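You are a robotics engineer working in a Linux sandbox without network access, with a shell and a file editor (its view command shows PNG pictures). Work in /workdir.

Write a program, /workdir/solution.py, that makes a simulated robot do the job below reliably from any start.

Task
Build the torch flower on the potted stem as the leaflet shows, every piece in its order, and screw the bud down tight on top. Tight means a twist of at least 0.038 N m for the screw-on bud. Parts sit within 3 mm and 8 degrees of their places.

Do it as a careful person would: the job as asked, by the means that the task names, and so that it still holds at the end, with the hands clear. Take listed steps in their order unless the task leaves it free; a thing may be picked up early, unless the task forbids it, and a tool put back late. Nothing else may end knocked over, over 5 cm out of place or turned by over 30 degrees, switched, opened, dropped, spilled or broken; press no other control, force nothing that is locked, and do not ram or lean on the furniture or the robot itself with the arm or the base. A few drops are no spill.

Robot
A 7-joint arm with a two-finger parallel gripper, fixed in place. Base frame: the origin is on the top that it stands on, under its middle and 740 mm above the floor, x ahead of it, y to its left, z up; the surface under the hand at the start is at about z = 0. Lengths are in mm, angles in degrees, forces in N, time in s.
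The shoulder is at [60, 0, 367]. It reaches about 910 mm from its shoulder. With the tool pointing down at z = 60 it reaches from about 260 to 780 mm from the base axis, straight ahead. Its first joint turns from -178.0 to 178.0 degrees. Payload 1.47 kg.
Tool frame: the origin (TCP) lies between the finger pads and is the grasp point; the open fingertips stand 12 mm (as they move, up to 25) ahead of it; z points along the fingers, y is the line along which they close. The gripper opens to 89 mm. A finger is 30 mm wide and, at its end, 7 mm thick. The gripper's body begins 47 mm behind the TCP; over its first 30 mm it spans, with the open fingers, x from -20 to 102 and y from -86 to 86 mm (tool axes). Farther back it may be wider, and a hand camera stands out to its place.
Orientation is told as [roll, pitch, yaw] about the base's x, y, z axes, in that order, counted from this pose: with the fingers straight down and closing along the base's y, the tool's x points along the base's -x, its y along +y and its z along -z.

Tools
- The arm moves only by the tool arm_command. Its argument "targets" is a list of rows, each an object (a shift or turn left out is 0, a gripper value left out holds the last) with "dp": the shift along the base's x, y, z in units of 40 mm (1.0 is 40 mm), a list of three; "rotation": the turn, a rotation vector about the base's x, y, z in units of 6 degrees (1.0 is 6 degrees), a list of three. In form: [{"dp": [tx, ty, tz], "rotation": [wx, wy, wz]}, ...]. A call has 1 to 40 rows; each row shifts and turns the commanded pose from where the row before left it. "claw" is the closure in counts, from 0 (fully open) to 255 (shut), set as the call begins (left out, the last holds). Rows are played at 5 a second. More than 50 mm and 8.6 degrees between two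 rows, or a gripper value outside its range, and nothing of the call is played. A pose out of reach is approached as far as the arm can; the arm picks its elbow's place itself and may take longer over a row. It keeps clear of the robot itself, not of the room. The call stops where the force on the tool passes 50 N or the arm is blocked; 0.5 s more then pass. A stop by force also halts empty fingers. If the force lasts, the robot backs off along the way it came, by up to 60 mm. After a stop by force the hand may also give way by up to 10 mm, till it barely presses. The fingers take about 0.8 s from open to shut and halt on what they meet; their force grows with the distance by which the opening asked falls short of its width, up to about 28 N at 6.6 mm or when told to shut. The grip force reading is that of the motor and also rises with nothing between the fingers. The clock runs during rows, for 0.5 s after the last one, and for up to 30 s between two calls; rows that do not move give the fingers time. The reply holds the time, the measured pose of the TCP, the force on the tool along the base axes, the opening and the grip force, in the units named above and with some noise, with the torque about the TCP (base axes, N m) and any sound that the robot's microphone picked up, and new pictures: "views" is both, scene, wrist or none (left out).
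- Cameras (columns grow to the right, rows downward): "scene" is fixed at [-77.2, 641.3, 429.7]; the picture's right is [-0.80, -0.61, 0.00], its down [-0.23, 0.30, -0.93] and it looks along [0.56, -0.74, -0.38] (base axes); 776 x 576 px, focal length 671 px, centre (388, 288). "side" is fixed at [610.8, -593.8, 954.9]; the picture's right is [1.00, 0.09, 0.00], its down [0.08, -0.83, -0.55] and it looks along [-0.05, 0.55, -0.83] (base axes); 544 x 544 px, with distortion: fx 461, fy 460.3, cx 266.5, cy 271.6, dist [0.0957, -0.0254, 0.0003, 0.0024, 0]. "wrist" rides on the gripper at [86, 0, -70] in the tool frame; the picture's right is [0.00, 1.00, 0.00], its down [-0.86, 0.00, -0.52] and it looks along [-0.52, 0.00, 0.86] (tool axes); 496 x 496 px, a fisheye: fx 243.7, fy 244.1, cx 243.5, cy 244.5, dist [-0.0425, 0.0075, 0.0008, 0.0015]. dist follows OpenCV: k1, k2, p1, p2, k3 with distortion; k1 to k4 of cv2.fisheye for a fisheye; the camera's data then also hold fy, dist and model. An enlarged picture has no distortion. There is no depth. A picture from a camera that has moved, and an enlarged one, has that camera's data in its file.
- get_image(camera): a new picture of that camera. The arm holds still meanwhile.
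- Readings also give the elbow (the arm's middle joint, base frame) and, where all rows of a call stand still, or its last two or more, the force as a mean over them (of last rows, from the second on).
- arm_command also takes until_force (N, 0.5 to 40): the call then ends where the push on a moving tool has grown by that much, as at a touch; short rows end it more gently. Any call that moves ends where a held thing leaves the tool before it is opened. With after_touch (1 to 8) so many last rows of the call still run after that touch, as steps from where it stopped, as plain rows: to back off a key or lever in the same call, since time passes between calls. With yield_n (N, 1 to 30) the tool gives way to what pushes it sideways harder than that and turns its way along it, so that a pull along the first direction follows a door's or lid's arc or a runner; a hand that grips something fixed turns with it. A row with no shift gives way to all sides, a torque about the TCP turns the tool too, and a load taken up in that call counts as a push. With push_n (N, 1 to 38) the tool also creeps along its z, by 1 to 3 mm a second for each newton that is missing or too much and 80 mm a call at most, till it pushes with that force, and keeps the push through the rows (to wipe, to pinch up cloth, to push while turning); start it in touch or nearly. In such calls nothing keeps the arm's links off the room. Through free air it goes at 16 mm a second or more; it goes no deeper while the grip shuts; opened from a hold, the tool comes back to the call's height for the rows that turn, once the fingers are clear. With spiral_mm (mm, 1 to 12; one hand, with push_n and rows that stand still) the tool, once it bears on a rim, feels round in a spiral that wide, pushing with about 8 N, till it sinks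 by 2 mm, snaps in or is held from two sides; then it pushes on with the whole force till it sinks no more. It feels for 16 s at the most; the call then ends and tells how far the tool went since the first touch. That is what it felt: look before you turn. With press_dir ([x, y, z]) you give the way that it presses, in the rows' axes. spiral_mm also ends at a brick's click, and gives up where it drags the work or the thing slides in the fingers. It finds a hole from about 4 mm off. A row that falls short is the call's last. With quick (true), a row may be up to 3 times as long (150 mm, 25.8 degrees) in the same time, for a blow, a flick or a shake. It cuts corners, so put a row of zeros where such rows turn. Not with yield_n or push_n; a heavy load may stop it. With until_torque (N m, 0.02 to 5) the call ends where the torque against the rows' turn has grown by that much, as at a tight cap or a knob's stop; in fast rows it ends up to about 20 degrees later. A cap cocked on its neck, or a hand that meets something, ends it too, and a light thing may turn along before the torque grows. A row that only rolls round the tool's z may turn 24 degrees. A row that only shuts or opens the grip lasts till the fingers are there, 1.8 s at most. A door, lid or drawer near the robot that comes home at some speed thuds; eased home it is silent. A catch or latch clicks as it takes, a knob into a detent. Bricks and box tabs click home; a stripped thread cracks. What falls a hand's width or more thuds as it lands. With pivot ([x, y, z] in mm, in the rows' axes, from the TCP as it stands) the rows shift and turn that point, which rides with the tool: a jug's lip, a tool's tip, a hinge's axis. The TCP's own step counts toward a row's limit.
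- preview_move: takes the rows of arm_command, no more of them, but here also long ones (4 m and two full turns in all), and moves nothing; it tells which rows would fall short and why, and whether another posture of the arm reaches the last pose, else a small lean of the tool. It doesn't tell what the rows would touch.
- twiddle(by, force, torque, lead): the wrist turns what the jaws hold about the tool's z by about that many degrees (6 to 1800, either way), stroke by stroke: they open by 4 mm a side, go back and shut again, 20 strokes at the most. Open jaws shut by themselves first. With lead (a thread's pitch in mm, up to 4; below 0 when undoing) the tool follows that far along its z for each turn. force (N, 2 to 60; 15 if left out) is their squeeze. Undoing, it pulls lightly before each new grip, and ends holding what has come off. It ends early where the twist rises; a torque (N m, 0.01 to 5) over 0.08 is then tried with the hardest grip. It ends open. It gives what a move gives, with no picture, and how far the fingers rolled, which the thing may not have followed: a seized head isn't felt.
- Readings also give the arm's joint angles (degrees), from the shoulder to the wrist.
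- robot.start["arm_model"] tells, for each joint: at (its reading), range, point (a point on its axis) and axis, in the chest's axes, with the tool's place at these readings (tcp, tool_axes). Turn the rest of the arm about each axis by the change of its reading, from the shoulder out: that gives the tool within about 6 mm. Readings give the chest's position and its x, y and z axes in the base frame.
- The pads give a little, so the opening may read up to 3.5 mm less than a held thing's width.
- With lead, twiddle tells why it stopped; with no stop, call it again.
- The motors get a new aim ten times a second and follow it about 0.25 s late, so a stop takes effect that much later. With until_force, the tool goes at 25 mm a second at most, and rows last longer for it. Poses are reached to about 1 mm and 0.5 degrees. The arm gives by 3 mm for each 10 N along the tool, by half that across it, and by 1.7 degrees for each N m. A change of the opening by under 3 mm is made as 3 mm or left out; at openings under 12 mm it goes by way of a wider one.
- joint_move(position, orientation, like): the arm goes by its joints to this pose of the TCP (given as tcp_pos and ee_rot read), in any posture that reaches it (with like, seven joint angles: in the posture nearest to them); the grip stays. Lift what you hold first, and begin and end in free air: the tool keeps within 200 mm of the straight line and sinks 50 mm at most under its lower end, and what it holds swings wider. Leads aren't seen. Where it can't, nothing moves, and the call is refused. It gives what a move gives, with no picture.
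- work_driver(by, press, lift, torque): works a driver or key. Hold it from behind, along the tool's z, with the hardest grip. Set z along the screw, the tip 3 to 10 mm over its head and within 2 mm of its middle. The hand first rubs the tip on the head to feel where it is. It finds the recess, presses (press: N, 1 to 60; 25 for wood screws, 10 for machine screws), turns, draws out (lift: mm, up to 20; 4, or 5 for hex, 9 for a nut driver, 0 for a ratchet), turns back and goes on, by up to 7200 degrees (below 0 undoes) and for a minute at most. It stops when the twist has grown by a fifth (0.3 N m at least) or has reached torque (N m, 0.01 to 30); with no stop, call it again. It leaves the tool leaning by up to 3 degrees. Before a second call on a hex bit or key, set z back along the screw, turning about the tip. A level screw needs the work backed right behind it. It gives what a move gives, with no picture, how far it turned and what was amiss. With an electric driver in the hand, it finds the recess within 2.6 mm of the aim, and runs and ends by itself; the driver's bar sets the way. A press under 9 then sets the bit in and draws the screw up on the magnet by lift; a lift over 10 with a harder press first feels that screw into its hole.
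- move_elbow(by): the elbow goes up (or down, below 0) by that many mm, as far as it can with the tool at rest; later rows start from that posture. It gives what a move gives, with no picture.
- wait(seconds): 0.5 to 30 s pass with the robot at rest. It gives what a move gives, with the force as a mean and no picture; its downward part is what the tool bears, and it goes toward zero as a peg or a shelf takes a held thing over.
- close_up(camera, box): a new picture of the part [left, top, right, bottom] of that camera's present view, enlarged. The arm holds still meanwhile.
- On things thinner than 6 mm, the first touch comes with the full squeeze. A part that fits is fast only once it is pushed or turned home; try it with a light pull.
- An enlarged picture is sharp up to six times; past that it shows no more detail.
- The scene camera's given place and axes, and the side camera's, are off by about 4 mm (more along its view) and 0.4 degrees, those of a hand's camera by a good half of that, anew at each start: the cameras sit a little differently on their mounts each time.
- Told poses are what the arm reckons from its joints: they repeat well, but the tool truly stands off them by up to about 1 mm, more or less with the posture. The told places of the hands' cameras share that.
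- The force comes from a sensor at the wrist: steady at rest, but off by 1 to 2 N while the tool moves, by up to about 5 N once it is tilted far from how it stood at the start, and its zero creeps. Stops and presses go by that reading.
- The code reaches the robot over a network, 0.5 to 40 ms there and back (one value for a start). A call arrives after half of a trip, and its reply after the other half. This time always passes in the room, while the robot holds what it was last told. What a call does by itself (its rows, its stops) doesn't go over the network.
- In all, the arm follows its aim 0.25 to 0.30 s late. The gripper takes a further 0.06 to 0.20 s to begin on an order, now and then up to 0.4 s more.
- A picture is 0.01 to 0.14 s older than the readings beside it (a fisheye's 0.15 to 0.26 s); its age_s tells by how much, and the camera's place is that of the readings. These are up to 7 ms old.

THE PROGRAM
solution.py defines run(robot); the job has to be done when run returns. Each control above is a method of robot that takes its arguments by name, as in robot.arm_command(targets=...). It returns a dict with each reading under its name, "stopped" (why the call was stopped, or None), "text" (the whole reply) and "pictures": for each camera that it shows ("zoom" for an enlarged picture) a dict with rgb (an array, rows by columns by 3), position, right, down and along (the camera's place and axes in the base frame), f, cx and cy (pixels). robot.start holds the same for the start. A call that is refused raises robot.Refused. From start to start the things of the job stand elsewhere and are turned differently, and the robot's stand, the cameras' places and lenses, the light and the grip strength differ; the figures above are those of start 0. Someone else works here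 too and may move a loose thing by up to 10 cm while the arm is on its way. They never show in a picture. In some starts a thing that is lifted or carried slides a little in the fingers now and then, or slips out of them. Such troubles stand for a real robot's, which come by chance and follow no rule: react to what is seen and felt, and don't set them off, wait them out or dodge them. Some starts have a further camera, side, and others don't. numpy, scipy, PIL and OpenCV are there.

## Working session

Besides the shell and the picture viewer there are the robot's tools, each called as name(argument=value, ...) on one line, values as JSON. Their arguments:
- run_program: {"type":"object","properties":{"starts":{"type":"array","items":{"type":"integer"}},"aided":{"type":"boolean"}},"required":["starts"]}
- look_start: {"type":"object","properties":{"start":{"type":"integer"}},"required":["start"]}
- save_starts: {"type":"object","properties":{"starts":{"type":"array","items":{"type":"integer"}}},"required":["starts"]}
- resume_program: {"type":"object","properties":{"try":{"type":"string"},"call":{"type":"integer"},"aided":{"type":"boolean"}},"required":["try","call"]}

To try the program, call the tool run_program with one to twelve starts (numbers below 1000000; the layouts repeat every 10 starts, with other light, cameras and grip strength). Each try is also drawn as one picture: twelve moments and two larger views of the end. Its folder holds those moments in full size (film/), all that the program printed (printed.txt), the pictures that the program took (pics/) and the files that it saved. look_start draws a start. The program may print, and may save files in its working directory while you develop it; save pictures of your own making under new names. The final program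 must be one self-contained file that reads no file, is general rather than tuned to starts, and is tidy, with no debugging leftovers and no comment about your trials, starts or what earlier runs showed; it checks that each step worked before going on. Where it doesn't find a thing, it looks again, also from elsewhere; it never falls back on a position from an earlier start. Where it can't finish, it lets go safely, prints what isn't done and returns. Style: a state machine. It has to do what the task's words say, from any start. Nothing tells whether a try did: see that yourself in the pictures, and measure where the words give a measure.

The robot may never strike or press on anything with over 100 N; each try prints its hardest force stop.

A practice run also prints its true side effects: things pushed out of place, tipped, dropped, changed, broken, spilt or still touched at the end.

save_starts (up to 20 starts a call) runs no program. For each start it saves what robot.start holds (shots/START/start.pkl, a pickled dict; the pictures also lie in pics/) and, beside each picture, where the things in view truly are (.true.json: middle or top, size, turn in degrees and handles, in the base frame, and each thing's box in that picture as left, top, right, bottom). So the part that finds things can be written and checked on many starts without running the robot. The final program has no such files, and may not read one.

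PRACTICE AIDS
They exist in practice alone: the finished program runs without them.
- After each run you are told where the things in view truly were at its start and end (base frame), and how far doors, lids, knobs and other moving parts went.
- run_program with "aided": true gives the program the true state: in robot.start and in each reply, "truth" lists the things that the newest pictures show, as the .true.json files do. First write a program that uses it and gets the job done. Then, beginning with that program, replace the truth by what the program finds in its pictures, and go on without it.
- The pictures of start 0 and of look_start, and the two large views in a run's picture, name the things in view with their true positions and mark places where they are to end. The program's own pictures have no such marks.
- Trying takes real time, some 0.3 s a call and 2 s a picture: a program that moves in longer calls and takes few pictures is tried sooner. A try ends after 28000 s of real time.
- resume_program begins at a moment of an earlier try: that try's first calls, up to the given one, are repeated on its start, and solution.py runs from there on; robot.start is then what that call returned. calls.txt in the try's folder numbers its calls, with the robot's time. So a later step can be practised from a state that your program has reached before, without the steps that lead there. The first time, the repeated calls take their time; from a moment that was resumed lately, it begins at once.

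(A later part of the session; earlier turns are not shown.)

```bash
cd /workdir && md5sum solution.py && wc -l src/*.py && cat src/g_job.py
```

```text
8687f05a032fa00538471494e97a031a  solution.py
   119 src/a_geometry.py
   209 src/b_shapes.py
   150 src/c_hand.py
   601 src/d_vision.py
   362 src/e_plan.py
   218 src/f_robot.py
   658 src/g_job.py
  2317 total


# ---------------------------------------------------------------------------------------------
# The job, as a state machine.
# ---------------------------------------------------------------------------------------------

State = enum.Enum("State", "SURVEY SEARCH CLEAR CHOOSE REACH PICK SET_DOWN CARRY THREAD RELEASE "
                           "INSPECT ADJUST SCREW REGRIP STROKE TIGHTEN RECOVER GIVE_UP DONE "
                           "FINISH END")

MOST_PLANS, MOST_SURVEYS, MOST_CLEARINGS, MOST_PROBES, MOST_STROKES = 12, 10, 6, 16, 36
YAW_TOLERANCES = (3.2, 4, 5, 6, 7)  # what passes after no, one, two ... adjustments
HEIGHT_TOLERANCE = 2.5
BUD_ENTRY, BUD_GRIP, BUD_OPENING, BUD_PRESS = 5.0, 276.0, 36.0, 1.3
FREE_RUN, WRIST_TRAVEL = 6 * 360 - 35.0, 115.0  # the turn before the bud begins to bear; the stroke
BEARING_TWIST, TIGHT_TWIST, MOST_TWIST = 0.025, 0.065, 0.09


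def station(bearing, radius, lean, height=316.0):
    """A pose from which the hand camera looks down on the table."""
    swung = pose(BASE) @ turn(UP, np.clip(bearing, -108, 108))
    return swung @ pose((radius, 0, height)) @ tool_axes(180, lean)


class Feeler:
    """Where the stem's tip may be, from where it was thought to be, while a bore feels for it.

    The tip is chamfered, so a near miss stops lower than a wide one.  Below it is a shoulder.
    """

    CHAMFER, SLOPE, PASSES = 1.2, 1.2, 0.4

    def __init__(self, least_known, play):
        steps = np.arange(-4.5, 4.6, 0.25)
        self.play, self.places = play, lattice(steps, steps, [0])
        self.heights = np.arange(-2.5, 2.6, 0.25)[:, None]
        spread = norm(self.places) ** 2 - 0.6 * (self.places @ least_known) ** 2
        self.belief = (1 + spread / 0.5) ** -2.5 * (1 + self.heights ** 2) ** -2

    def likeliest(self):
        near = np.exp(-(norm(self.places[:, None] - self.places) / 0.7) ** 2)
        return self.places[(near @ self.belief.sum(0)).argmax()]

    def stopped(self, offset, entered):
        """Takes note of a try that met the stem's tip, or entered and caught on the shoulder."""
        off = norm(self.places[:, :2] - offset[:2])
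        missed = above(off, self.play + 0.4, 1.0)
        depth = self.SLOPE * np.maximum(self.play + self.CHAMFER - off, 0)
        noise = 0.45 + 0.4 * depth
        on_tip = missed * np.exp(-((offset[2] + depth - self.heights) / noise) ** 2) * 0.45 / noise
        self.belief *= 0.01 + ((1 - missed) * above(off, self.PASSES, 0.6) if entered else on_tip)


def upright(where):
    """A nearly upright pose without its tilt."""
    return placed(turn(UP, heading(where)), where[:3, 3])


class Job:
    def __init__(self, robot):
        self.hand = Hand(robot)
        self.fixed = np.zeros((2 * Ground.COUNT,) * 2, np.float32)
        self.pot, self.loose, self.stack = None, [], []
        self.plan = self.chosen = self.held = self.on_stem = self.last_seen = self.fault = None
        self.tried, self.plans_made, self.adjustments = [], 0, 0
        self.surveys = self.clearings_left = 0
        self.strokes, self.turned, self.unloaded, self.tightened = 0, 0.0, 0.0, None

    def run(self, state=State.SURVEY):
        while state is not State.END:
            try:
                state = getattr(self, state.name.lower())()
            except Slipped:
                state = self.after_slip()
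            except (Blocked, ValueError, self.hand.robot.Refused):
                onward = {State.GIVE_UP: State.FINISH, State.FINISH: State.END}
                state = onward.get(state, State.RECOVER)

    # What is known -------------------------------------------------------------------------

    @property
    def kind(self):
        return LEAFLET[len(self.stack)][0]

    @property
    def level(self):
        return SOIL + sum(kind.rise for kind, _ in LEAFLET[:len(self.stack)])

    @property
    def facing(self):
        """The bow's heading, from which the turns of the later pieces count."""
        return next((heading(thing.pose) for thing in self.stack if thing.kind is BOW), 0.0)

    @property
    def pieces(self):
        return [Thing(thing.kind, self.pot @ thing.pose) for thing in self.stack]

    def plant(self, stem=True):
        if self.pot is None:
            return []
        own = [Thing(POT, self.pot)]
        if stem:
            own += [Thing(STEM, self.pot)] + [self.on_stem] * bool(self.on_stem)
        return own + self.pieces

    def room(self, without=None, stem=True, snug=False):
        loose = [thing for thing in self.loose if thing is not without]
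        return Room(self.fixed, self.plant(stem) + loose, snug)

    def seats(self):
        """Every pose on the stem that is right for the piece in turn."""
        kind, yaw = LEAFLET[len(self.stack)]
        level = STEM_TOP - BUD_ENTRY if kind is BUD else self.level
        seat = raised(self.pot, level) @ turn(UP, self.facing + yaw)
        return seat @ spins(MOSS if kind is BOW else kind)

    def nearest_seat(self, where):
        seats = self.seats()
        if len(seats) > 9:
            return placed(upright(where), seats[0, :3, 3])
        return seats[angle_between(seats, where).argmin()]

    def go(self, target, like=None):
        if like is None:
            like = self.hand.arm.postures(target[None])[0][0]
        if self.hand.held_width:
            load = carry(self.held, self.plan.thing.kind.points[::9])
            self.hand.travel(target, like, self.room(), load)
        else:
            self.hand.travel(target, like, self.room())

    def next_piece(self, placed_thing):
        self.stack.append(Thing(placed_thing.kind, inverse(self.pot) @ placed_thing.pose))
        self.on_stem = self.last_seen = None
        self.tried, self.plans_made, self.adjustments = [], 0, 0
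        self.clearings_left = MOST_CLEARINGS if self.kind in (LEAVES, LARGE_WHORL) else 0
        return State.CHOOSE

    # Finding things ------------------------------------------------------------------------

    def scan(self, stations, around=None):
        """Wide pictures from the stations, and enlarged ones of what looks like parts."""
        wide, tiles = [], []
        self.hand.open(0)
        for target in stations:
            try:
                self.go(target)
            except Blocked:
                continue
            wide.append(self.hand.look())
            if self.pot is None:
                self.hand.lens.learn_cast(wide)
            known = self.plant() * bool(self.stack) + self.loose
            tiles += [self.hand.look_at(*tile) for tile in worth_enlarging(wide[-1], known, around)]
        return wide, tiles

    def missing(self):
        kinds = [kind for kind, _ in LEAFLET[len(self.stack):]]
        for thing in self.loose:
            kinds.remove(thing.kind)
        return sorted(kinds, key=lambda kind: -kind.extent)

    def take_stock(self, views, around=None):
        """Finds the missing parts on the table; what may already sit on the stem is left out."""
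        plant = self.plant() + [Thing(self.kind, self.seats()[0])]
        enough = 0.6 if self.surveys < 3 else 0.5
        for kind in self.missing():
            found = find_part(kind, views, plant + self.loose, around, enough)
            if found:
                self.loose.append(found)

    def survey(self):
        """Looks over the whole table for the pot, the parts and what is in the way."""
        self.surveys += 1
        if self.surveys > MOST_SURVEYS:
            return self.fail("the pot or a part was not found")
        side, out_by = 1 if self.surveys % 2 else -1, 9 * (self.surveys // 2 % 2)
        in_by = 7 * (self.surveys % 3 - 1)
        outer = [station(side * (bearing - out_by), 412, 28) for bearing in range(105, -106, -35)]
        inner = [station(side * (bearing + in_by), 360, -8) for bearing in range(-88, 89, 35)]
        wide, tiles = self.scan(outer + inner)
        ground = Ground(wide)
        if not wide or not self.find_pot(ground, tiles + wide):
            return State.SURVEY
        if not self.hand.lens.calibrated and not self.calibrate(tiles):
            return State.SURVEY
        self.take_stock(tiles)
        self.fixed = Room.fixtures(ground.furniture(), ground.boards(tiles),
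                                   self.plant() + self.loose)
        if self.kind in self.missing():
            self.on_stem = Thing(self.kind, self.seats()[0])
            return State.INSPECT
        return State.CHOOSE

    def find_pot(self, ground, views):
        """Tells whether the pot shows anywhere; under the flower, only a little of it does."""
        best = max((Fit(POT, guess, closest(views, guess[:3, 3] + 30 * UP)[:8], 6, upright_fit(10),
                        [Thing(piece.kind, guess @ piece.pose) for piece in self.stack])
                    for guess in ground.pots(self.stack)), key=match_of)
        if best.match > 0.3:
            self.pot = pose((*best.pose[:2, 3], 0))
        return best.match > 0.3

    def calibrate(self, tiles):
        """Looks at the stem and the pot from three sides, to learn where the camera sits."""
        hand, (soil, tip) = self.hand, self.pot[:3, 3] + np.outer((SOIL, STEM_TOP), UP)
        pots, stems = closest(tiles, soil)[:8], []
        hand.open(WIDEST)
        for side in (60, 180, 300):
            self.go(placed(tool_axes(azimuth(tip) + side, 0), tip + 45 * UP))
            stems.append(hand.look_at(tip - 6 * UP, 14))
            pots.append(hand.look_at(soil, 55))
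        sightings = [(POT, view) for view in pots] + [(STEM, view) for view in stems]
        self.pot = calibrate(hand.lens, self.pot, sightings)
        tops = [Fit(stem_above(210), self.pot, [view], 1.5, upright_fit(0.3)) for view in stems]
        hand.lens.calibrated = min(top.match for top in tops) > 0.4
        if not hand.lens.calibrated:
            hand.lens.seat = np.eye(4)
        return hand.lens.calibrated

    def search(self):
        """Looks from nearby for a part that is not where it was, and then everywhere."""
        around, self.last_seen = self.last_seen, None
        if around is None:
            return State.SURVEY
        radius = norm((around - BASE)[:2])
        reach = np.clip(radius, 340, 520)
        lean = np.clip(24 + (radius - reach) / 12, 8, 40)
        stations = [station(azimuth(around) + side, reach, lean, 290) for side in (-16, 0, 16)]
        self.take_stock(self.scan(stations, around)[1], around)
        return State.CHOOSE

    def lose(self, thing):
        self.loose, self.last_seen = [t for t in self.loose if t is not thing], thing.middle
        return State.SEARCH

    # Taking a part -------------------------------------------------------------------------

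    def plans(self, things):
        """Lists of plans for any of some parts, from the most to the least wanted sort."""
        arm, seats, tried = self.hand.arm, self.seats(), self.tried
        for snug in (False, True):
            rooms = [(t, self.room(t, True, snug), self.room(t, False, snug)) for t in things]
            yield [Planner(arm, seats, *both, tried, False).best(thing) for thing, *both in rooms]
            place = roomy_place(rooms[0][1], self.kind, self.pot[:3, 3])
            yield [plan_aside(arm, room, thing, place, tried, True) for thing, room, _ in rooms]
        yield [plan_aside(arm, room, thing, place, tried, False) for thing, room, _ in rooms]

    def shut_in(self, thing):
        """Tells whether the flower, as it grows, will hang over a part or bar the way to it."""
        gap = norm((thing.points - self.pot[:3, 3])[:, :2]).min() - LEAVES.radius
        later = copy.copy(self)
        later.stack, later.loose = list(self.stack), []
        while thing.kind in [kind for kind, _ in LEAFLET[len(later.stack) + 1:]]:
            later.stack.append(Thing(later.kind, inverse(self.pot) @ later.seats()[0]))
        if gap > 70 or later.stack == self.stack:
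            return False
        return gap < 8 or not any(next(later.plans([thing])))

    def clear(self):
        """Before a wide piece goes on, plans to move a part that lies too near the pot."""
        self.clearings_left -= 1
        for thing in filter(self.shut_in, self.loose):
            room = self.room(thing)
            place = roomy_place(room, thing.kind, self.pot[:3, 3])
            plan = plan_aside(self.hand.arm, room, thing, place, self.tried, True)
            if plan:
                self.plan, self.chosen = plan, thing
                return State.REACH
        self.clearings_left = 0
        return State.CHOOSE

    def choose(self):
        """Plans the grasp of the piece that is next on the leaflet."""
        if self.clearings_left:
            return State.CLEAR
        self.plans_made += 1
        if self.plans_made > MOST_PLANS:
            return self.fail("it was not found, or could not be put on the stem")
        things = [thing for thing in self.loose if thing.kind is self.kind]
        if not things:
            return State.SEARCH
        plans = next(filter(any, self.plans(things)), None)
        if plans is None:
            return self.lose(things[0])
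        best = np.argmin([plan.cost if plan else math.inf for plan in plans])
        self.plan, self.chosen = plans[best], things[best]
        return State.REACH

    def reach(self):
        """Goes near the part and makes sure that it still lies as planned."""
        plan, kind = self.plan, self.chosen.kind
        self.tried.append(plan.pick)
        self.hand.open(plan.jaws.opening)
        self.go(backed_off(plan.pick), plan.over_pick)
        view = self.hand.look_at(plan.thing.middle, kind.extent + 12)
        others = [thing for thing in self.loose if thing is not self.chosen]
        fit = Fit(kind, plan.thing.pose, [view], 4, (2, 2, 3, 2, 2, 0.5), others)
        if fit.match < 0.4:
            return self.lose(self.chosen)
        self.tried.pop()
        shift, angle = misfit(kind, plan.thing.pose, fit.pose)
        if shift > 3.5 or angle > 8:
            return self.lose(self.chosen)
        if fit.match > 0.55:
            plan.pick, plan.thing = shifted(plan.pick, fit.middle - plan.thing.middle), fit
        return State.PICK

    def take(self, plan):
        """Feels its way onto the part and grips it; leaves it be if that does not go as planned."""
        hand, kind = self.hand, plan.thing.kind
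        hand.move(backed_off(plan.pick))
        hand.feel([(plan.pick @ pose((0, 0, -9)), 5), (raised(plan.pick, -0.6), 1.5)])
        if distance(hand.tool, plan.pick) < 4.5 and hand.grip(plan.jaws.width, kind.soft):
            self.held = inverse(hand.tool) @ plan.thing.pose
            self.held[1, 3] -= carry(self.held, kind.middle[None])[0, 1]
            return True
        self.tried.append(plan.pick)
        hand.let_go(plan.jaws.opening)
< truncated lines 330-362 >
...------

    def see_held(self):
        """Measures how the part lies between the fingers; tells whether it was made out.

        Where it does not lie as thought, it may have spun about its bore, swung or slid.
        """
        kind = self.kind.squeezed(self.held[1, :3], self.hand.opening)
        view = self.hand.look_at(Thing(kind, self.hand.tool @ self.held).middle, kind.extent + 14)
        best = Fit(kind, view.tool @ self.held, [view], 3, (2, 4, 6, 0.8, 1, 0.8), frame=view.tool)
        enough = min(best.match + 0.15, 0.95)
        about = pose((0, 0, tip_reach(self.hand.opening) - 4))
        others = [self.held @ turn(UP, spun) for spun in (15, -15, 30, -30) if kind.folds > 2]
        others += [raised(about @ turn(EY, swung), slid) @ inverse(about) @ self.held
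                   for swung, slid in itertools.product((0, 14, -14, 30, -30), (0, 6, 12))]
        for guess in others:
            if best.match > 0.9:
                break
            fit = Fit(kind, view.tool @ guess, [view], 4, (2, 6, 6, 2.5, 1, 2.5), frame=view.tool)
            best = fit if fit.match > max(enough, best.match) else best
        self.held = inverse(view.tool) @ best.pose
        return best.match > 0.4

    def still_held(self):
        """Looks at the held part again, and takes note of it only if it has plainly moved."""
        before, seen = self.held, self.see_held()
        if distance(before, self.held) < 1 and angle_between(before, self.held) < 2.5:
            self.held = before
        return seen

    def home(self):
        """The tool's pose that has the held part on its seat."""
        return self.nearest_seat(self.plan.home @ self.held) @ inverse(self.held)

    def lookout(self, tool, side):
        """A pose over the stem, just so far off that neither hand nor part hides the stem's top."""
        arm, load, eye = self.hand.arm, carry(self.held, self.kind.points[::3]), CAMERA[:3, 3]
        shaft = self.pot[:3, 3] + lattice([-4, 4], [-4, 4], STEM_TOP - np.arange(0, 26, 5))
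        least = 90 if self.kind is SLEEVE else 30
        offsets = lattice(side * np.arange(least, 110, 6), np.arange(-120, 121, 15))
        offsets = offsets[norm(offsets).argsort()] @ [tool[:3, 1], np.cross(tool[:3, 1], UP)]
        plain = placed(tool_axes(back_of(tool), 25), tool[:3, 3])
        for leaning in between(tool, plain, (0, 0.35, 0.7, 1)):
            poses = shifted(self.over_stem(leaning), offsets)
            joints, reached = arm.solve(poses, self.plan.over_home)
            for there in poses[reached & (arm.strain(joints) < 3)]:
                seen = carry(inverse(there), shaft)
                if not (behind_hand(seen, self.hand.opening).any()
                        or (unit(seen - eye) @ unit(load - eye).T).max() > 0.9995):
                    return there
        return self.over_stem(tool)

    def over_stem(self, tool):
        load = carry(self.held, self.kind.points)
        return aloft(tool, np.concatenate([self.plan.jaws.skin, load]))

    def carry(self):
        """Brings the part over the stem, and measures both as they stand."""
        hand = self.hand
        tip = self.pot[:3, 3] + (STEM_TOP - 10) * UP
        self.go(self.lookout(self.plan.home, 1), self.plan.over_home)
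        views = [hand.look_at(tip, 20)]
        if not self.see_held() or angle_between(self.home(), self.plan.home) > 40:
            return State.SET_DOWN
        hand.move(self.lookout(self.home(), -1), rest=1)
        views.append(hand.look_at(tip, 20))
        stem = find_stem(stem_above(max(self.level + 2, 210)), self.pot, views)
        if stem is None:
            return self.lose_stem()
        self.pot = pose((*stem.pose[:2, 3], 0))
        return State.THREAD

    def lose_stem(self):
        self.set_down()
        return State.SURVEY

    def thread(self):
        """Feels for the stem with the bore, then slides the part down as far as the hand can go."""
        hand, is_bud = self.hand, self.kind is BUD
        hand.move(self.over_stem(self.home()), rest=1)
        feeler = Feeler(np.cross(hand.tool[:3, 1], UP), 0.25 if is_bud else 0.6)
        tip, seat_level = self.pot[:3, 3] + STEM_TOP * UP, self.seats()[0, 2, 3]
        clear, entered = STEM_TOP + 5, False
        for _ in range(MOST_PROBES):
            slack = ((hand.aim - hand.tool) @ self.held)[:3, 3] * (1, 1, 0)
            line = shifted(self.home(), feeler.likeliest() + slack)
            lowest = max(0, STEM_TOP - self.level - stem_room(self.held, hand.opening),
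                         0.5 - self.room(stem=False).hand_gap(line[None], self.plan.jaws.skin)[0])
            if is_bud and lowest > 0:
                return State.SET_DOWN
            depth = BUD_ENTRY + 2 if is_bud else np.clip(STEM_TOP - seat_level - lowest, 6, 17)
            hand.move(raised(line, clear - seat_level), rest=not entered)
            caught = hand.feel([(raised(line, STEM_TOP - depth - seat_level), 1.6)], 3.5)
            base = (hand.tool @ self.held)[:3, 3]
            entered = not caught or base[2] < STEM_TOP - (3.4 if is_bud else 7.5)
            if not caught or (entered and is_bud):
                break
            feeler.stopped(base - tip, entered)
            clear = base[2] + 2.5 if entered else STEM_TOP + 5
            hand.move(raised(hand.aim, clear - base[2]), rest=not entered)
            if not entered and not self.still_held():
                return State.SET_DOWN
        if not entered:
            return self.lose_stem()
        self.on_stem = Thing(self.kind, self.home() @ self.held)
        if not caught and not is_bud:
            end = raised(line, min(lowest, hand.aim[2, 3] - line[2, 3]))
            hand.feel([(raised(end, min(5, hand.aim[2, 3] - end[2, 3])), 5), (end, 1.2)], 5)
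        return State.RELEASE

    def release(self):
        self.last_seen = self.hand.tool[:3, 3]
        self.on_stem = Thing(self.kind, self.nearest_seat(self.hand.tool @ self.held))
        self.hand.let_go(self.plan.jaws.opening)
        return State.INSPECT

    def look_at_stem(self):
        """Two pictures of the piece in turn on the stem, from either side.

        A sleeve is seen more aslant, since from above the hub under it looks much the same.
        """
        hand, middle, radius = self.hand, self.on_stem.middle, self.kind.extent + 14
        hand.level = CARRY_LEVEL + 35 * (self.kind is BUD)
        hand.rise(self.room())
        hand.open(WIDEST)
        out, aside = (412, 27) if self.kind is SLEEVE else (norm((middle - BASE)[:2]) - 25, 6)
        left, right = (station(azimuth(middle) + side, out, 15, hand.level + 28)
                       for side in (aside, -aside))
        self.go(left)
        first = hand.look_at(middle, radius)
        hand.move(right, rest=1)
        return [first, hand.look_at(middle, radius)]

    def see_on_stem(self, views):
        """The piece in turn as it sits on the stem, or None if only those under it show."""
        kind, seat = self.kind, self.on_stem.pose
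        most = 12 * (15 // kind.folds) if kind.folds else 0
        yaws = sorted(range(-most, most + 1, 12), key=abs)
        best, enough = None, 0.74 if self.surveys < 4 else 0.6
        for rise, yaw in itertools.product((0, 7), yaws):
            fit = Fit(kind, raised(seat, rise) @ turn(UP, yaw), views, 4, (3, 3, 12, 0.8, 0.8, 3))
            if fit.match > enough and fit.pose[2, 3] > self.level - 9:
                best, enough = fit, fit.match
            if enough > 0.8:
                break
        return best

    def see_bow(self, views):
        """Measures the bow anew while it still shows: the pieces put on it may turn it along."""
        for i, piece in enumerate(self.pieces):
            over_it = self.pieces[i + 1:] + [self.on_stem]
            if piece.kind is BOW and len(over_it) < 3:
                bow = Fit(BOW, piece.pose, views, 4, (0.5, 0.5, 12, 0.8, 0.8, 0.5), over_it)
                if bow.match > 0.6:
                    self.stack[i].pose = placed(upright(bow.pose), self.stack[i].pose[:3, 3])

    def inspect(self):
        """Checks that the piece is on the stem, down on the one before and rightly turned."""
        views = self.look_at_stem()
        found = self.on_stem = self.see_on_stem(views)
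        if found is None:
            self.hand.level = CARRY_LEVEL
            return State.SEARCH
        self.see_bow(views)
        seat = self.nearest_seat(found.pose)
        if self.kind is BUD:
            down = found.pose[2, 3] < self.level + 3
            return State.DONE if down and self.tightened else State.SCREW
        if (abs(wrap(heading(found.pose) - heading(seat))) > YAW_TOLERANCES[self.adjustments]
                or found.pose[2, 3] - seat[2, 3] > HEIGHT_TOLERANCE):
            if self.adjustments + 1 == len(YAW_TOLERANCES):
                return self.fail("it does not sit right on the stem")
            return State.ADJUST
        return self.next_piece(Thing(self.kind, placed(upright(found.pose), seat[:3, 3])))

    def adjust(self):
        """Takes the piece again, turns it clear of the one below and presses it to its place."""
        hand, seat = self.hand, self.nearest_seat(self.on_stem.pose)
        self.adjustments += 1
        rise = self.on_stem.pose[2, 3] - seat[2, 3]
        thing = Thing(self.kind, placed(upright(self.on_stem.pose),
                                        seat[:3, 3] + rise * (rise > HEIGHT_TOLERANCE) * UP))
        room = self.room(stem=False)
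        plan = Planner(hand.arm, seat[None], room, room, self.tried, True).best(thing)
        if plan is None:
            self.adjustments = len(YAW_TOLERANCES) - 1
            return State.INSPECT
        self.plan = plan
        hand.open(plan.jaws.opening)
        self.go(backed_off(plan.pick), plan.over_pick)
        if not self.take(plan):
            return State.INSPECT
        hand.pause()
        self.see_held()
        error = wrap(heading(seat) - heading(hand.tool @ self.held))
        axis = pose((hand.tool @ self.held)[:3, 3])
        angles = np.linspace(0, error, 2 + int(abs(error) / 3))
        turned = axis @ turn(UP, angles) @ inverse(axis) @ hand.aim
        hand.feel([(tool, 3) for tool in raised(turned, 2.5)]
                  + [(raised(turned[-1], seat[2, 3] - thing.pose[2, 3]), 2)], 6)
        self.see_held()
        return State.RELEASE

    # The bud, and the end ------------------------------------------------------------------

    def see_bud(self, views):
        bud = Fit(BUD, upright(self.on_stem.pose), views, 4, upright_fit(3, 0.5))
        return bud if bud.match > 0.5 else None

    def screw(self):
        """Brings the open hand down over the bud, with the wrist wound back."""
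        hand, axis = self.hand, self.pot[:3, 3]
        grip = placed(tool_axes(azimuth(axis) + WRIST_TRAVEL - 180, 0), axis + BUD_GRIP * UP)
        self.tightened, self.strokes = None, self.strokes + 1
        if self.strokes > MOST_STROKES:
            return self.fail("it did not come tight")
        hand.open(BUD_OPENING)
        self.go(raised(grip, 45))
        if self.see_bud([hand.look_at(self.on_stem.middle, 42)]) is None:
            return State.INSPECT
        return State.INSPECT if hand.feel([(grip, 5)], 3) else State.REGRIP

    def regrip(self):
        """Takes the bud anew, centred on it by sight so that the pot stays flat on the table."""
        hand = self.hand
        self.strokes += 1
        hand.open(BUD_OPENING)
        views = [hand.look_at(self.on_stem.middle, 42)]
        if hand.wrist > WRIST_TRAVEL - 35:
            hand.roll(-WRIST_TRAVEL - hand.wrist, 20)
            views.append(hand.look_at(self.on_stem.middle, 42))
        bud = self.see_bud(views)
        if bud is None or self.strokes > MOST_STROKES:
            return State.INSPECT
        self.on_stem, self.pot, hand.aim = bud, placed(self.pot, (*bud.pose[:2, 3], 0)), hand.tool
        hand.move(placed(tool_axes(hand.back, 0), self.pot[:3, 3] + BUD_GRIP * UP), rest=1)
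        self.unloaded = hand.steady_twist()
        if not hand.grip(2 * BUD.grips[0][0]):
            hand.open(BUD_OPENING)
            return State.INSPECT
        hand.move(raised(hand.aim, -BUD_PRESS))
        return State.STROKE if self.turned < FREE_RUN - 10 else State.TIGHTEN

    def stroke(self):
        """Runs the bud down the thread, as far as the wrist goes or till it begins to bear."""
        hand, start = self.hand, self.hand.back
        free = hand.roll(min(WRIST_TRAVEL - hand.wrist, FREE_RUN - self.turned), 7, 0.04)
        self.turned += (start - hand.back + 10) % 360 - 10
        return State.REGRIP if free else State.TIGHTEN

    def tighten(self):
        """Presses the pot harder on the table and turns on by small steps, measuring the twist."""
        hand, start, twists = self.hand, self.hand.back, [0.0, 0.0]
        hand.move(raised(hand.aim, -BUD_PRESS * np.clip(1 + (self.turned - FREE_RUN) / 30, 1, 2.5)))
        for _ in range(7):
            hand.roll(2 if max(twists) > BEARING_TWIST else 4, 1)
            twists.append(hand.twist - self.unloaded)
            if np.mean(twists[-3:]) > TIGHT_TWIST or (twists[-1] > MOST_TWIST
                                                      and twists[-2] > BEARING_TWIST):
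                self.tightened = np.mean(twists[-2:])
                hand.let_go(BUD_OPENING)
                return State.INSPECT
        self.turned += wrap(start - hand.back)
        return State.REGRIP

    def after_slip(self):
        """A part that left the fingers over the stem may be on it; else it has to be found."""
        self.last_seen = (self.hand.tool @ self.held)[:3, 3]
        over_stem = self.plan.to_stem and norm(self.last_seen[:2] - self.pot[:2, 3]) < 15
        return State.RELEASE if over_stem else State.SEARCH

    def recover(self):
        """After a move that did not get through: lets go of what is held, and goes on."""
        self.plans_made += 1
        if self.plans_made > MOST_PLANS:
            return self.fail("the arm could not get there")
        self.hand.retreat()
        if self.hand.held_width:
            return State.RELEASE if self.on_stem else State.SET_DOWN
        if self.on_stem:
            return State.INSPECT
        return State.SURVEY if self.pot is None else State.CHOOSE

    def fail(self, fault):
        self.fault = fault
        return State.GIVE_UP

    def give_up(self):
        names = ", ".join(kind.name for kind, _ in LEAFLET[len(self.stack):])
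        print(f"Not done: {names}. Stopped at the {self.kind.name}: {self.fault}.")
        if self.hand.held_width:
            self.set_down()
        return State.FINISH

    def done(self):
        print(f"The flower is built; the bud was tightened with {self.tightened:.3f} N m.")
        return State.FINISH

    def finish(self):
        """Takes the open hand up and away."""
        self.hand.rise(self.room())
        self.hand.open(WIDEST)
        return State.END


def run(robot):
    Job(robot).run()
```

```bash
cd /workdir && cat dev/dbg.py && cat src/f_robot.py && sed -n 328,365p src/g_job.py
```

```text
# ======================= development logging =======================
import resource, pickle, time, traceback, io, zlib, base64
np.set_printoptions(precision=1, suppress=True, linewidth=200)
LOG = open('log.txt', 'w'); FITS = []; VIEWS = []; TRUTH = {}; J = [None]
def say(*a):
    print(*a, file=LOG, flush=True)
def f1(x): return np.round(np.asarray(x, float), 1).tolist()
class Spy:
    def __init__(s, robot): s.r = robot; s.start = robot.start; s.Refused = robot.Refused; s.n = 0
    def __getattr__(s, name):
        def call(**k):
            short = {a: (len(b) if a == 'targets' else f1(b) if isinstance(b, list) else b) for a, b in k.items() if a not in ('orientation', 'camera', 'box')}
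            try: r = getattr(s.r, name)(**k)
            except s.Refused as e:
                say('   !REFUSED', name, short, e); raise
            s.n += 1
            if r.get('truth'): TRUTH['now'] = r['truth']
            if name not in ('get_image', 'close_up'):
                extra = [l for l in r['text'].split('\n') if l and not l.startswith(('time', 'tcp_pos', 'ee_rot', 'force', 'torque', 'grip_w', 'grasp_f', 'joint a', 'elbow', 'chest', 'joints allow', 'mean force', 'force stops so', 'stops so'))]
                say(f"   c{s.n} {r['time']:.0f}s {name[:5]}", short, r['tcp_pos'], 'F', r['force'], 'T', r['torque'][2], 'w', r['grip_width'], np.round(r['joint angles']).astype(int).tolist(), *(['!', r['stopped']] if r['stopped'] else []), *extra)
            return r
        return call
_command = Hand.command
def command(self, control, course, **k):
    r = _command(self, control, course, **k)
    if J[0] and J[0].state_name == 'thread':
        j = J[0]; say('     off', f1(self.tool[:3, 3] - self.aim[:3, 3]), f'{angle_between(self.tool, self.aim):.1f}deg base', f1((self.tool @ j.held)[:3, 3] - j.pot[:3, 3]), 'aimbase', f1((self.aim @ j.held)[:2, 3] - j.pot[:2, 3]), f'tilt {tilt(self.tool @ j.held):.1f}')
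    return r
Hand.command = command
_view = Hand.view
def view(self, picture):
    v = _view(self, picture); v.id = len(VIEWS); v.truth = TRUTH.get('now')
    VIEWS.append(dict(pic={**picture, 'rgb': cv2.imencode('.png', picture['rgb'])[1]}, tool=v.tool, opening=v.opening, truth=v.truth, state=J[0] and J[0].state_name))
    return v
Hand.view = view
def true_err(t, truth):
    c = [u for u in truth or [] if u['name'] == t.kind.name or (t.kind.name in ('stem', 'pot') and 'pot' in u['name'])]
    if not c: return ''
    u = min(c, key=lambda u: norm(u['centre'] - t.middle)); e = t.middle - u['centre']
    if t.kind.name in ('stem', 'pot'): return f"err{f1(e[:2])}"
    ti = tilt(t.pose); y = heading(t.pose)
    return f"err{f1(e)} tilt {ti:.1f}/{u['tilt']} " + (f"yawerr {wrap(y - u['yaw'], 360 / t.kind.folds):.1f}" if t.kind.folds and ti < 20 else '')
_fit = Fit.__init__
def fit(self, kind, guess, views, reach, spread=(15, 15, 15, 10, 10, 10), others=(), frame=np.eye(4)):
    _fit(self, kind, guess, views, reach, spread, others, frame)
    st = J[0].state_name
    FITS.append(dict(state=st, n=len(J[0].stack), kind=kind.name, guess=guess, pose=self.pose, views=[v.id for v in views], match=self.match, reach=reach, spread=spread, frame=frame, others=[(o.kind.name, o.pose) for o in others]))
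    if st not in ('survey', 'search') or kind.name in ('pot', 'stem'):
        say(f'  fit#{len(FITS) - 1} {kind.name} {self.match:.2f} moved {f1(self.middle - Thing(kind, guess).middle)} {angle_between(guess, self.pose):.1f}deg', true_err(self, views[-1].truth if views else None))
Fit.__init__ = fit
_find = find_part
def find_part(kind, views, others, around=None, enough=0.6):
    t0 = time.time(); f = _find(kind, views, others, around, enough)
    truth = sum([v.truth or [] for v in views], [])
    say('  found', kind.name, *((f'{f.match:.2f}', f1(f.middle), true_err(f, truth)) if f else ('NONE',)), f'{time.time() - t0:.1f}s')
    return f
SEQ = []; SNAPS = []
ALLKINDS = {k.name: k for k in [*(k for k, _ in LEAFLET), POT, STEM]}
def freeze(job):
    class P(pickle.Pickler):
        def persistent_id(s, o):
            if isinstance(o, Kind): return ('kind', o.name)
            if isinstance(o, Spy): return ('robot',)
            if isinstance(o, State): return ('state', o.name)
            if isinstance(o, Grasps): return next(('grasps', k.name, i) for k in (job.plan.thing.kind,) for i, g in enumerate(grasps_of(k)) if g is o)
        def reducer_override(s, o):
            if isinstance(o, type) and o.__module__ == Job.__module__: return (eval, (f'__import__("builtins").CLS["{o.__name__}"]',))
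            return NotImplemented
    h = job.hand; keep = h.reading, h.fisheye.rgb, h.fisheye.maps
    h.reading = {k: v for k, v in h.reading.items() if k not in ('pictures', 'truth')}; h.fisheye.rgb = None; h.fisheye.maps = {}
    b = io.BytesIO(); P(b).dump(job); h.reading, h.fisheye.rgb, h.fisheye.maps = keep
    return zlib.compress(b.getvalue(), 1)
def thaw(data, robot):
    import builtins; builtins.CLS = globals()
    class U(pickle.Unpickler):
        def persistent_load(s, p): return robot if p[0] == 'robot' else ALLKINDS[p[1]] if p[0] == 'kind' else State[p[1]] if p[0] == 'state' else grasps_of(ALLKINDS[p[1]])[min(p[2], len(ALLKINDS[p[1]].grips) - 1)]
    return U(io.BytesIO(zlib.decompress(data))).load()
def wrap_state(name):
    inner = getattr(Job, name)
    def outer(self):
        if len(self.stack) >= globals().get('STOP_AT', 99): return State.END
        self.state_name = name; say(f'{name.upper()} {len(self.stack)} {self.kind.name if len(self.stack) < 14 else ""} real {time.time() - T0:.0f}s'); SEQ.append((len(self.stack), name))
        if name in ('choose', 'adjust', 'screw', 'search', 'thread', 'carry', 'survey'): SNAPS.append((self.hand.robot.n, name, len(self.stack), freeze(self)))
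        try: r = inner(self)
        except Exception as e:
            say('  !EXC', repr(e)); SEQ.append((len(self.stack), type(e).__name__.upper())); raise
        if name in ('choose', 'clear') and r is State.REACH and not self.plan.to_stem: say('  ASIDE', self.plan.cost, self.plan.jaws.width, f1(self.plan.pick[:3, 3]), f1(self.plan.home[:3, 3]))
        elif name in ('choose', 'adjust') and self.plan and r not in (State.SEARCH, State.CLEAR) and self.plan.to_stem:
            p = self.plan; i = np.argmin(np.abs(p.jaws.poses - inverse(p.thing.pose) @ p.pick).sum((1, 2)))
            say(f'  plan cost {p.cost:.1f} lean {p.jaws.leans[i]} wtilt {180 - tilt(p.pick):.0f} contact {p.jaws.contact[i]:.1f} drop {max(0, STEM_TOP - self.level - p.jaws.stem_room[i]):.0f} brush {p.jaws.brushes[i]:.1f} width {p.jaws.width} pick {f1(p.pick[:3, 3])}')
        if name in ('stroke', 'tighten', 'regrip'):
            T = {u['name']: u for u in TRUTH.get('now', [])}; b, p = T.get('screw-on bud'), T.get('weighted stem pot')
            say(f'  turned {self.turned:.0f} zero {self.unloaded:.3f} z {self.on_stem.pose[2, 3]:.1f}', *(['pot', f1(p['centre'][:2]), p['yaw'], 'rel', (b['yaw'] - p['yaw']) % 360] if b and p and name == 'regrip' else []))
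        if name == 'survey': say('  lens', f1(self.hand.lens.seat[:3, 3]), self.hand.lens.cast.round(2).tolist(), 'pot', self.pot is not None and f1(self.pot[:2, 3]))
        return r
    setattr(Job, name, outer)
for s in State:
    if s.name != 'END': wrap_state(s.name.lower())
Job.state_name = 'start'
def run(robot):
    global T0
    T0 = time.time(); first = State.SURVEY
    if 'RESUME' in globals():
        spy = Spy(robot); spy.n = RESUME[0]; job = J[0] = thaw(base64.b64decode(RESUME[2]), spy); first = State[RESUME[1].upper()]
        for k, v in globals().get('DEFAULTS', {}).items(): job.__dict__.setdefault(k, v)
    else: job = J[0] = Job(Spy(robot))
    try:
        first = globals().get('prepare', lambda job: None)(job) or first
        job.run(first)
    except Exception:
        traceback.print_exc(); say(traceback.format_exc())
    usual = ['choose', 'reach', 'pick', 'carry', 'thread', 'release', 'inspect']
    print('; '.join(f"{n}:" + q for n in range(15) for q in [' '.join(s for k, s in SEQ if k == n).replace('choose clear choose', 'choose').replace('choose reach pick carry thread release inspect', '+').replace('regrip stroke ', '').replace('regrip tighten', 'T')] if q and q != '+'))
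    say('RSS', resource.getrusage(0).ru_maxrss // 1024, 'cpu', round(time.process_time()), 'real', round(time.time() - T0))
    say('STACK', [(t.kind.name, round(float(wrap(heading(t.pose) - job.facing - y, 360 / t.kind.folds)), 1)) for t, (_, y) in zip(job.stack, LEAFLET) if t.kind.folds])
    pickle.dump(SNAPS, open('snaps.pkl', 'wb'))
    pickle.dump(dict(views=VIEWS, fits=FITS, seat=job.hand.lens.seat, cast=job.hand.lens.cast, pot=job.pot, facing=job.facing, fixed=cv2.imencode('.png', job.fixed.astype(np.uint16))[1],
                     loose=[(t.kind.name, t.pose) for t in job.loose], stack=[(t.kind.name, t.pose) for t in job.stack], arm={k: robot.start.get(k) for k in ('arm_model', 'chest position')}), open('log.pkl', 'wb'))


# ---------------------------------------------------------------------------------------------
# Moving and looking.
# ---------------------------------------------------------------------------------------------

class Slipped(Exception):
    """What the hand held is no longer in it."""


class Blocked(Exception):
    """The tool did not get to where it was sent."""


class Hand:
    """The robot's controls, in terms of poses of the tool."""

    def __init__(self, robot):
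        self.robot, self.reading, self.arm = robot, robot.start, Arm(robot.start)
        self.lens, self.bias, self.held_width = Lens(), np.zeros(3), None
        self.fisheye = self.view(robot.start["pictures"]["wrist"])
        self.aim, self.level, self.came_from = self.tool, CARRY_LEVEL, self.joints

    @property
    def tool(self):
        axes = Rotation.from_euler("xyz", self.reading["ee_rot"], degrees=True).as_matrix()
        return pose(self.reading["tcp_pos"] + self.bias, axes @ FINGERS_DOWN)

    @property
    def joints(self):
        return np.radians(self.reading["joint angles"])

    @property
    def opening(self):
        return self.reading["grip_width"]

    @property
    def twist(self):
        return self.reading["torque"][2]

    @property
    def wrist(self):
        return self.reading["joint angles"][6]

    @property
    def back(self):
        """The heading of the hand's back, while its fingers point down."""
        return back_of(self.tool)

    def command(self, control, course, **arguments):
        """Runs a control that should lead along a course of poses; tells whether it did."""
        reply = getattr(self.robot, control)(**arguments)
        self.came_from = self.joints
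        self.reading = {**self.reading, **reply}
        tool = self.tool
        if reply["stopped"]:
            course = np.concatenate([between(p, q, np.linspace(0, 1, 30))
                                     for p, q in zip([self.aim, *course], course)])
            course = [course[(distance(course, tool) + angle_between(course, tool)).argmin()]]
        near = distance(course[-1], tool) < 6 and angle_between(course[-1], tool) < 3
        self.aim = course[-1] if near else tool
        gone = "left" in str(reply["stopped"])
        if self.held_width and (gone or self.opening < 0.5 * self.held_width):
            self.held_width, self.aim = None, tool
            raise Slipped
        return near and not reply["stopped"]

    def follow(self, legs, rest=0, **arguments):
        """Goes straight through legs of (pose, mm per row); tells whether it got to the end."""
        rows, aims = [], [self.aim]
        for target, step in legs:
            shift = target[:3, 3] - aims[-1][:3, 3]
            spin = np.degrees(rotation_vector(target[:3, :3] @ aims[-1][:3, :3].T))
            count = max(1, math.ceil(max(norm(shift) / step, norm(spin) / 7)))
            row = {"dp": (shift / count / 40).tolist(), "rotation": (spin / count / 6).tolist()}
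            rows += [row] * count
            aims += list(between(aims[-1], target, np.arange(1, count + 1) / count))
        rows, aims = rows + [{}] * rest, aims[1:] + aims[-1:] * rest
        return all(self.command("arm_command", aims[i:i + 40], targets=rows[i:i + 40], **arguments)
                   for i in range(0, len(rows), 40))

    def move(self, *targets, step=35, rest=0):
        if not self.follow([(target, step) for target in targets], rest):
            raise Blocked

    def feel(self, legs, force=4.0):
        """Follows legs till something pushes back; tells whether something did."""
        return not self.follow(legs, until_force=force)

    def retreat(self):
        """Goes back a part of the way that the last move came."""
        course = self.arm.forward(np.linspace(self.joints, self.came_from, 9)[1:4])[0]
        self.follow([(tool, 15) for tool in course])

    def pause(self):
        self.command("wait", [self.aim], seconds=0.5)

    def steady_twist(self):
        twists = [self.twist]
        for _ in range(3):
            self.pause()
            twists.append(self.twist)
        return np.mean(twists)

    def open(self, opening):
        self.held_width = None
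        claw = round(float(np.clip(255 * (1 - opening / WIDEST), 0, 255)))
        self.command("arm_command", [self.aim], targets=[{}], claw=claw)

    def let_go(self, opening):
        self.open(opening)
        self.follow([(backed_off(self.aim), 12)])

    def grip(self, width, gently=False):
        """Closes the fingers; tells whether they hold something about that wide."""
        asked = width - 6.5 if gently else 0
        self.open(asked)
        if max(width - 8, asked + 1.2) < self.opening < width + 3:
            self.held_width = self.opening
        return self.held_width is not None

    def roll(self, degrees, step, torque=None):
        """Turns about the tool's z, down the thread if it holds; tells whether it got round."""
        count = math.ceil(abs(degrees) / step)
        turns = degrees * np.arange(1, count + 1) / count
        lead = THREAD_PITCH / 360 * bool(self.held_width)
        row = {"dp": [0, 0, -lead * turns[0] / 40], "rotation": [0, 0, -turns[0] / 6]}
        return self.command("arm_command", raised(self.aim @ turn(UP, turns), -lead * turns),
                            targets=[row] * count, **({"until_torque": torque} if torque else {}))

    def overhead(self, tool, like, points, room):
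        """A pose and posture with these points over the plant, as far as reach and shelf allow."""
        high = aloft(tool, points, self.level)
        highs = shifted(high, np.outer((0, -15, -30, -50, -75), outward(high)))
        joints, reached = self.arm.solve(highs, like)
        i = (reached * np.minimum(joints[:, 3], LEAST_BEND)).argmax()
        high = raised(highs[i], min(room.headroom(self.arm.links(joints[i])), 0))
        return high, *self.arm.solve(high, joints[i])

    def rise(self, room, points=None):
        """Lifts the hand, or these points of it and of what it holds, over the plant."""
        points = hand_skin(self.opening) if points is None else points
        high = self.overhead(self.aim, self.joints, points, room)[0]
        if distance(high, self.aim) > 3:
            self.move(high)

    def travel(self, target, like, room, load=np.zeros((0, 3))):
        """Goes up, across over the plant and down to a pose, with the arm's posture near like."""
        points = np.concatenate([hand_skin(self.opening)[::2], load])
        self.rise(room, points)
        high, last, reached = self.overhead(target, like, points, room)
        if not reached:
            raise Blocked
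        for joints in self.stages(self.joints, last, points, room, 3):
            self.swing(joints)
        self.move(high, target, rest=1)

    def stages(self, first, last, points, room, depth):
        """Postures on the way from first to last, so close that the tool keeps to a free course."""
        path = np.linspace(first, last, 15)
        tools = self.arm.forward(path)[0]
        places = tools[:, :3, 3]
        plain = (norm(places - np.linspace(places[0], places[-1], 15)).max() < 120
                 and places[:, 2].min() > places[[0, -1], 2].min() - 15
                 and places[:, 2].max() < places[[0, -1], 2].max() + 25
                 and room.gap(carry(tools[2:-2], points), room.wide).min() > 8
                 and room.clears_arm(self.arm, path[2:-2]).all())
        if plain or not depth:
            return [last]
        radius = np.clip(norm((places[[0, -1]] - BASE)[:, :2]).mean(), 390, 470)
        halfway = BASE + radius * outward(tools[7]) + places[[0, -1], 2].mean() * UP
        joints = self.arm.bent_to(path[7], halfway)
        high = self.overhead(self.arm.forward(joints)[0], joints, points, room)[0]
        joints = self.arm.bent_to(joints, high[:3, 3])
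        return (self.stages(first, joints, points, room, depth - 1)
                + self.stages(joints, last, points, room, depth - 1))

    def swing(self, joints):
        """Goes to a posture by the joints, or else along the course that these would take."""
        target = self.arm.forward(joints)[0]
        axes = target[:3, :3] @ FINGERS_DOWN
        yaw = math.degrees(math.atan2(axes[1, 0], axes[0, 0]))
        rest = turn(UP, -yaw)[:3, :3] @ axes
        roll_pitch = np.degrees(np.arctan2(-rest[[1, 2], [2, 0]], rest[[1, 0], [1, 0]]))
        try:
            there = self.command("joint_move", [target], like=np.degrees(joints).tolist(),
                                 position=(target[:3, 3] - self.bias).tolist(),
                                 orientation=roll_pitch.tolist() + [yaw])
        except self.robot.Refused:
            count = 2 + int(np.abs(joints - self.joints).max() / 0.1)
            course = self.arm.forward(np.linspace(self.joints, joints, count)[1:])[0]
            there = self.follow([(tool, 45) for tool in course])
        if not there:
            raise Blocked

    def view(self, picture):
        axes = squared_up([picture[key] for key in ("right", "down", "along")])
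        tool = pose(picture["position"], axes) @ inverse(CAMERA)
        self.bias = tool[:3, 3] - self.reading["tcp_pos"]
        return View(picture, tool, self.opening, self.lens)

    def look(self):
        reply = self.robot.get_image(camera="wrist")
        self.reading = {**self.reading, **reply}
        return self.view(reply["pictures"]["wrist"])

    def look_at(self, point, radius):
        """An enlarged picture of the ball of that radius about a point."""
        wide = self.fisheye
        wide.tool = self.tool
        angle = math.asin(min(radius / norm(point - wide.eye), 0.9))
        half = np.clip(1.1 * wide.focal[0] * angle, 21, 150)
        middle = np.clip(wide.project(point), half + 1, wide.size - half - 1)
        corner = np.round(middle - half).astype(int)
        box = np.r_[corner, corner + int(2 * half)].tolist()
        reply = self.robot.close_up(camera="wrist", box=box)
        self.reading = {**self.reading, **reply}
        return self.view(reply["pictures"]["zoom"])
        lifted = raised(hand.tool, 14)
        points = carry(lifted, np.r_[carry(self.held, self.chosen.kind.points), plan.jaws.skin])
        out = Room(0 * self.fixed, self.pieces).way_out(points)
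        if hand.feel([(lifted, 4), (shifted(lifted, out), 5)], 12):
            return State.SET_DOWN
        if plan.to_stem:
            return State.CARRY
        plan.thing = Thing(self.chosen.kind, plan.home @ self.held)
        plan.pick, plan.over_pick = plan.home, plan.over_home
        return State.SET_DOWN

    def set_down(self):
        """Lays the part back where it came from, or where the arm stands if it cannot get there."""
        hand, plan = self.hand, self.plan
        if distance(hand.tool, plan.pick) > 30 or angle_between(hand.tool, plan.pick) > 10:
            with contextlib.suppress(Blocked):
                self.go(raised(backed_off(plan.pick), 25), plan.over_pick)
                hand.feel([(raised(plan.pick, 25), 5)])
        part = Thing(plan.thing.kind, hand.aim @ self.held)
        hand.feel([(raised(hand.aim, plan.thing.points[:, 2].min() - part.points[:, 2].min()), 2)])
        part = Thing(plan.thing.kind, hand.tool @ self.held)
        hand.let_go(plan.jaws.opening)
        return self.lose(part)

    # Putting it on the stem ----------------------------------------------------------------

    def see_held(self):
        """Measures how the part lies between the fingers; tells whether it was made out.

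        Where it does not lie as thought, it may have spun about its bore, swung or slid.
        """
        kind = self.kind.squeezed(self.held[1, :3], self.hand.opening)
        view = self.hand.look_at(Thing(kind, self.hand.tool @ self.held).middle, kind.extent + 14)
        best = Fit(kind, view.tool @ self.held, [view], 3, (2, 4, 6, 0.8, 1, 0.8), frame=view.tool)
        enough = min(best.match + 0.15, 0.95)
        about = pose((0, 0, tip_reach(self.hand.opening) - 4))
        others = [self.held @ turn(UP, spun) for spun in (15, -15, 30, -30) if kind.folds > 2]
        others += [raised(about @ turn(EY, swung), slid) @ inverse(about) @ self.held
```

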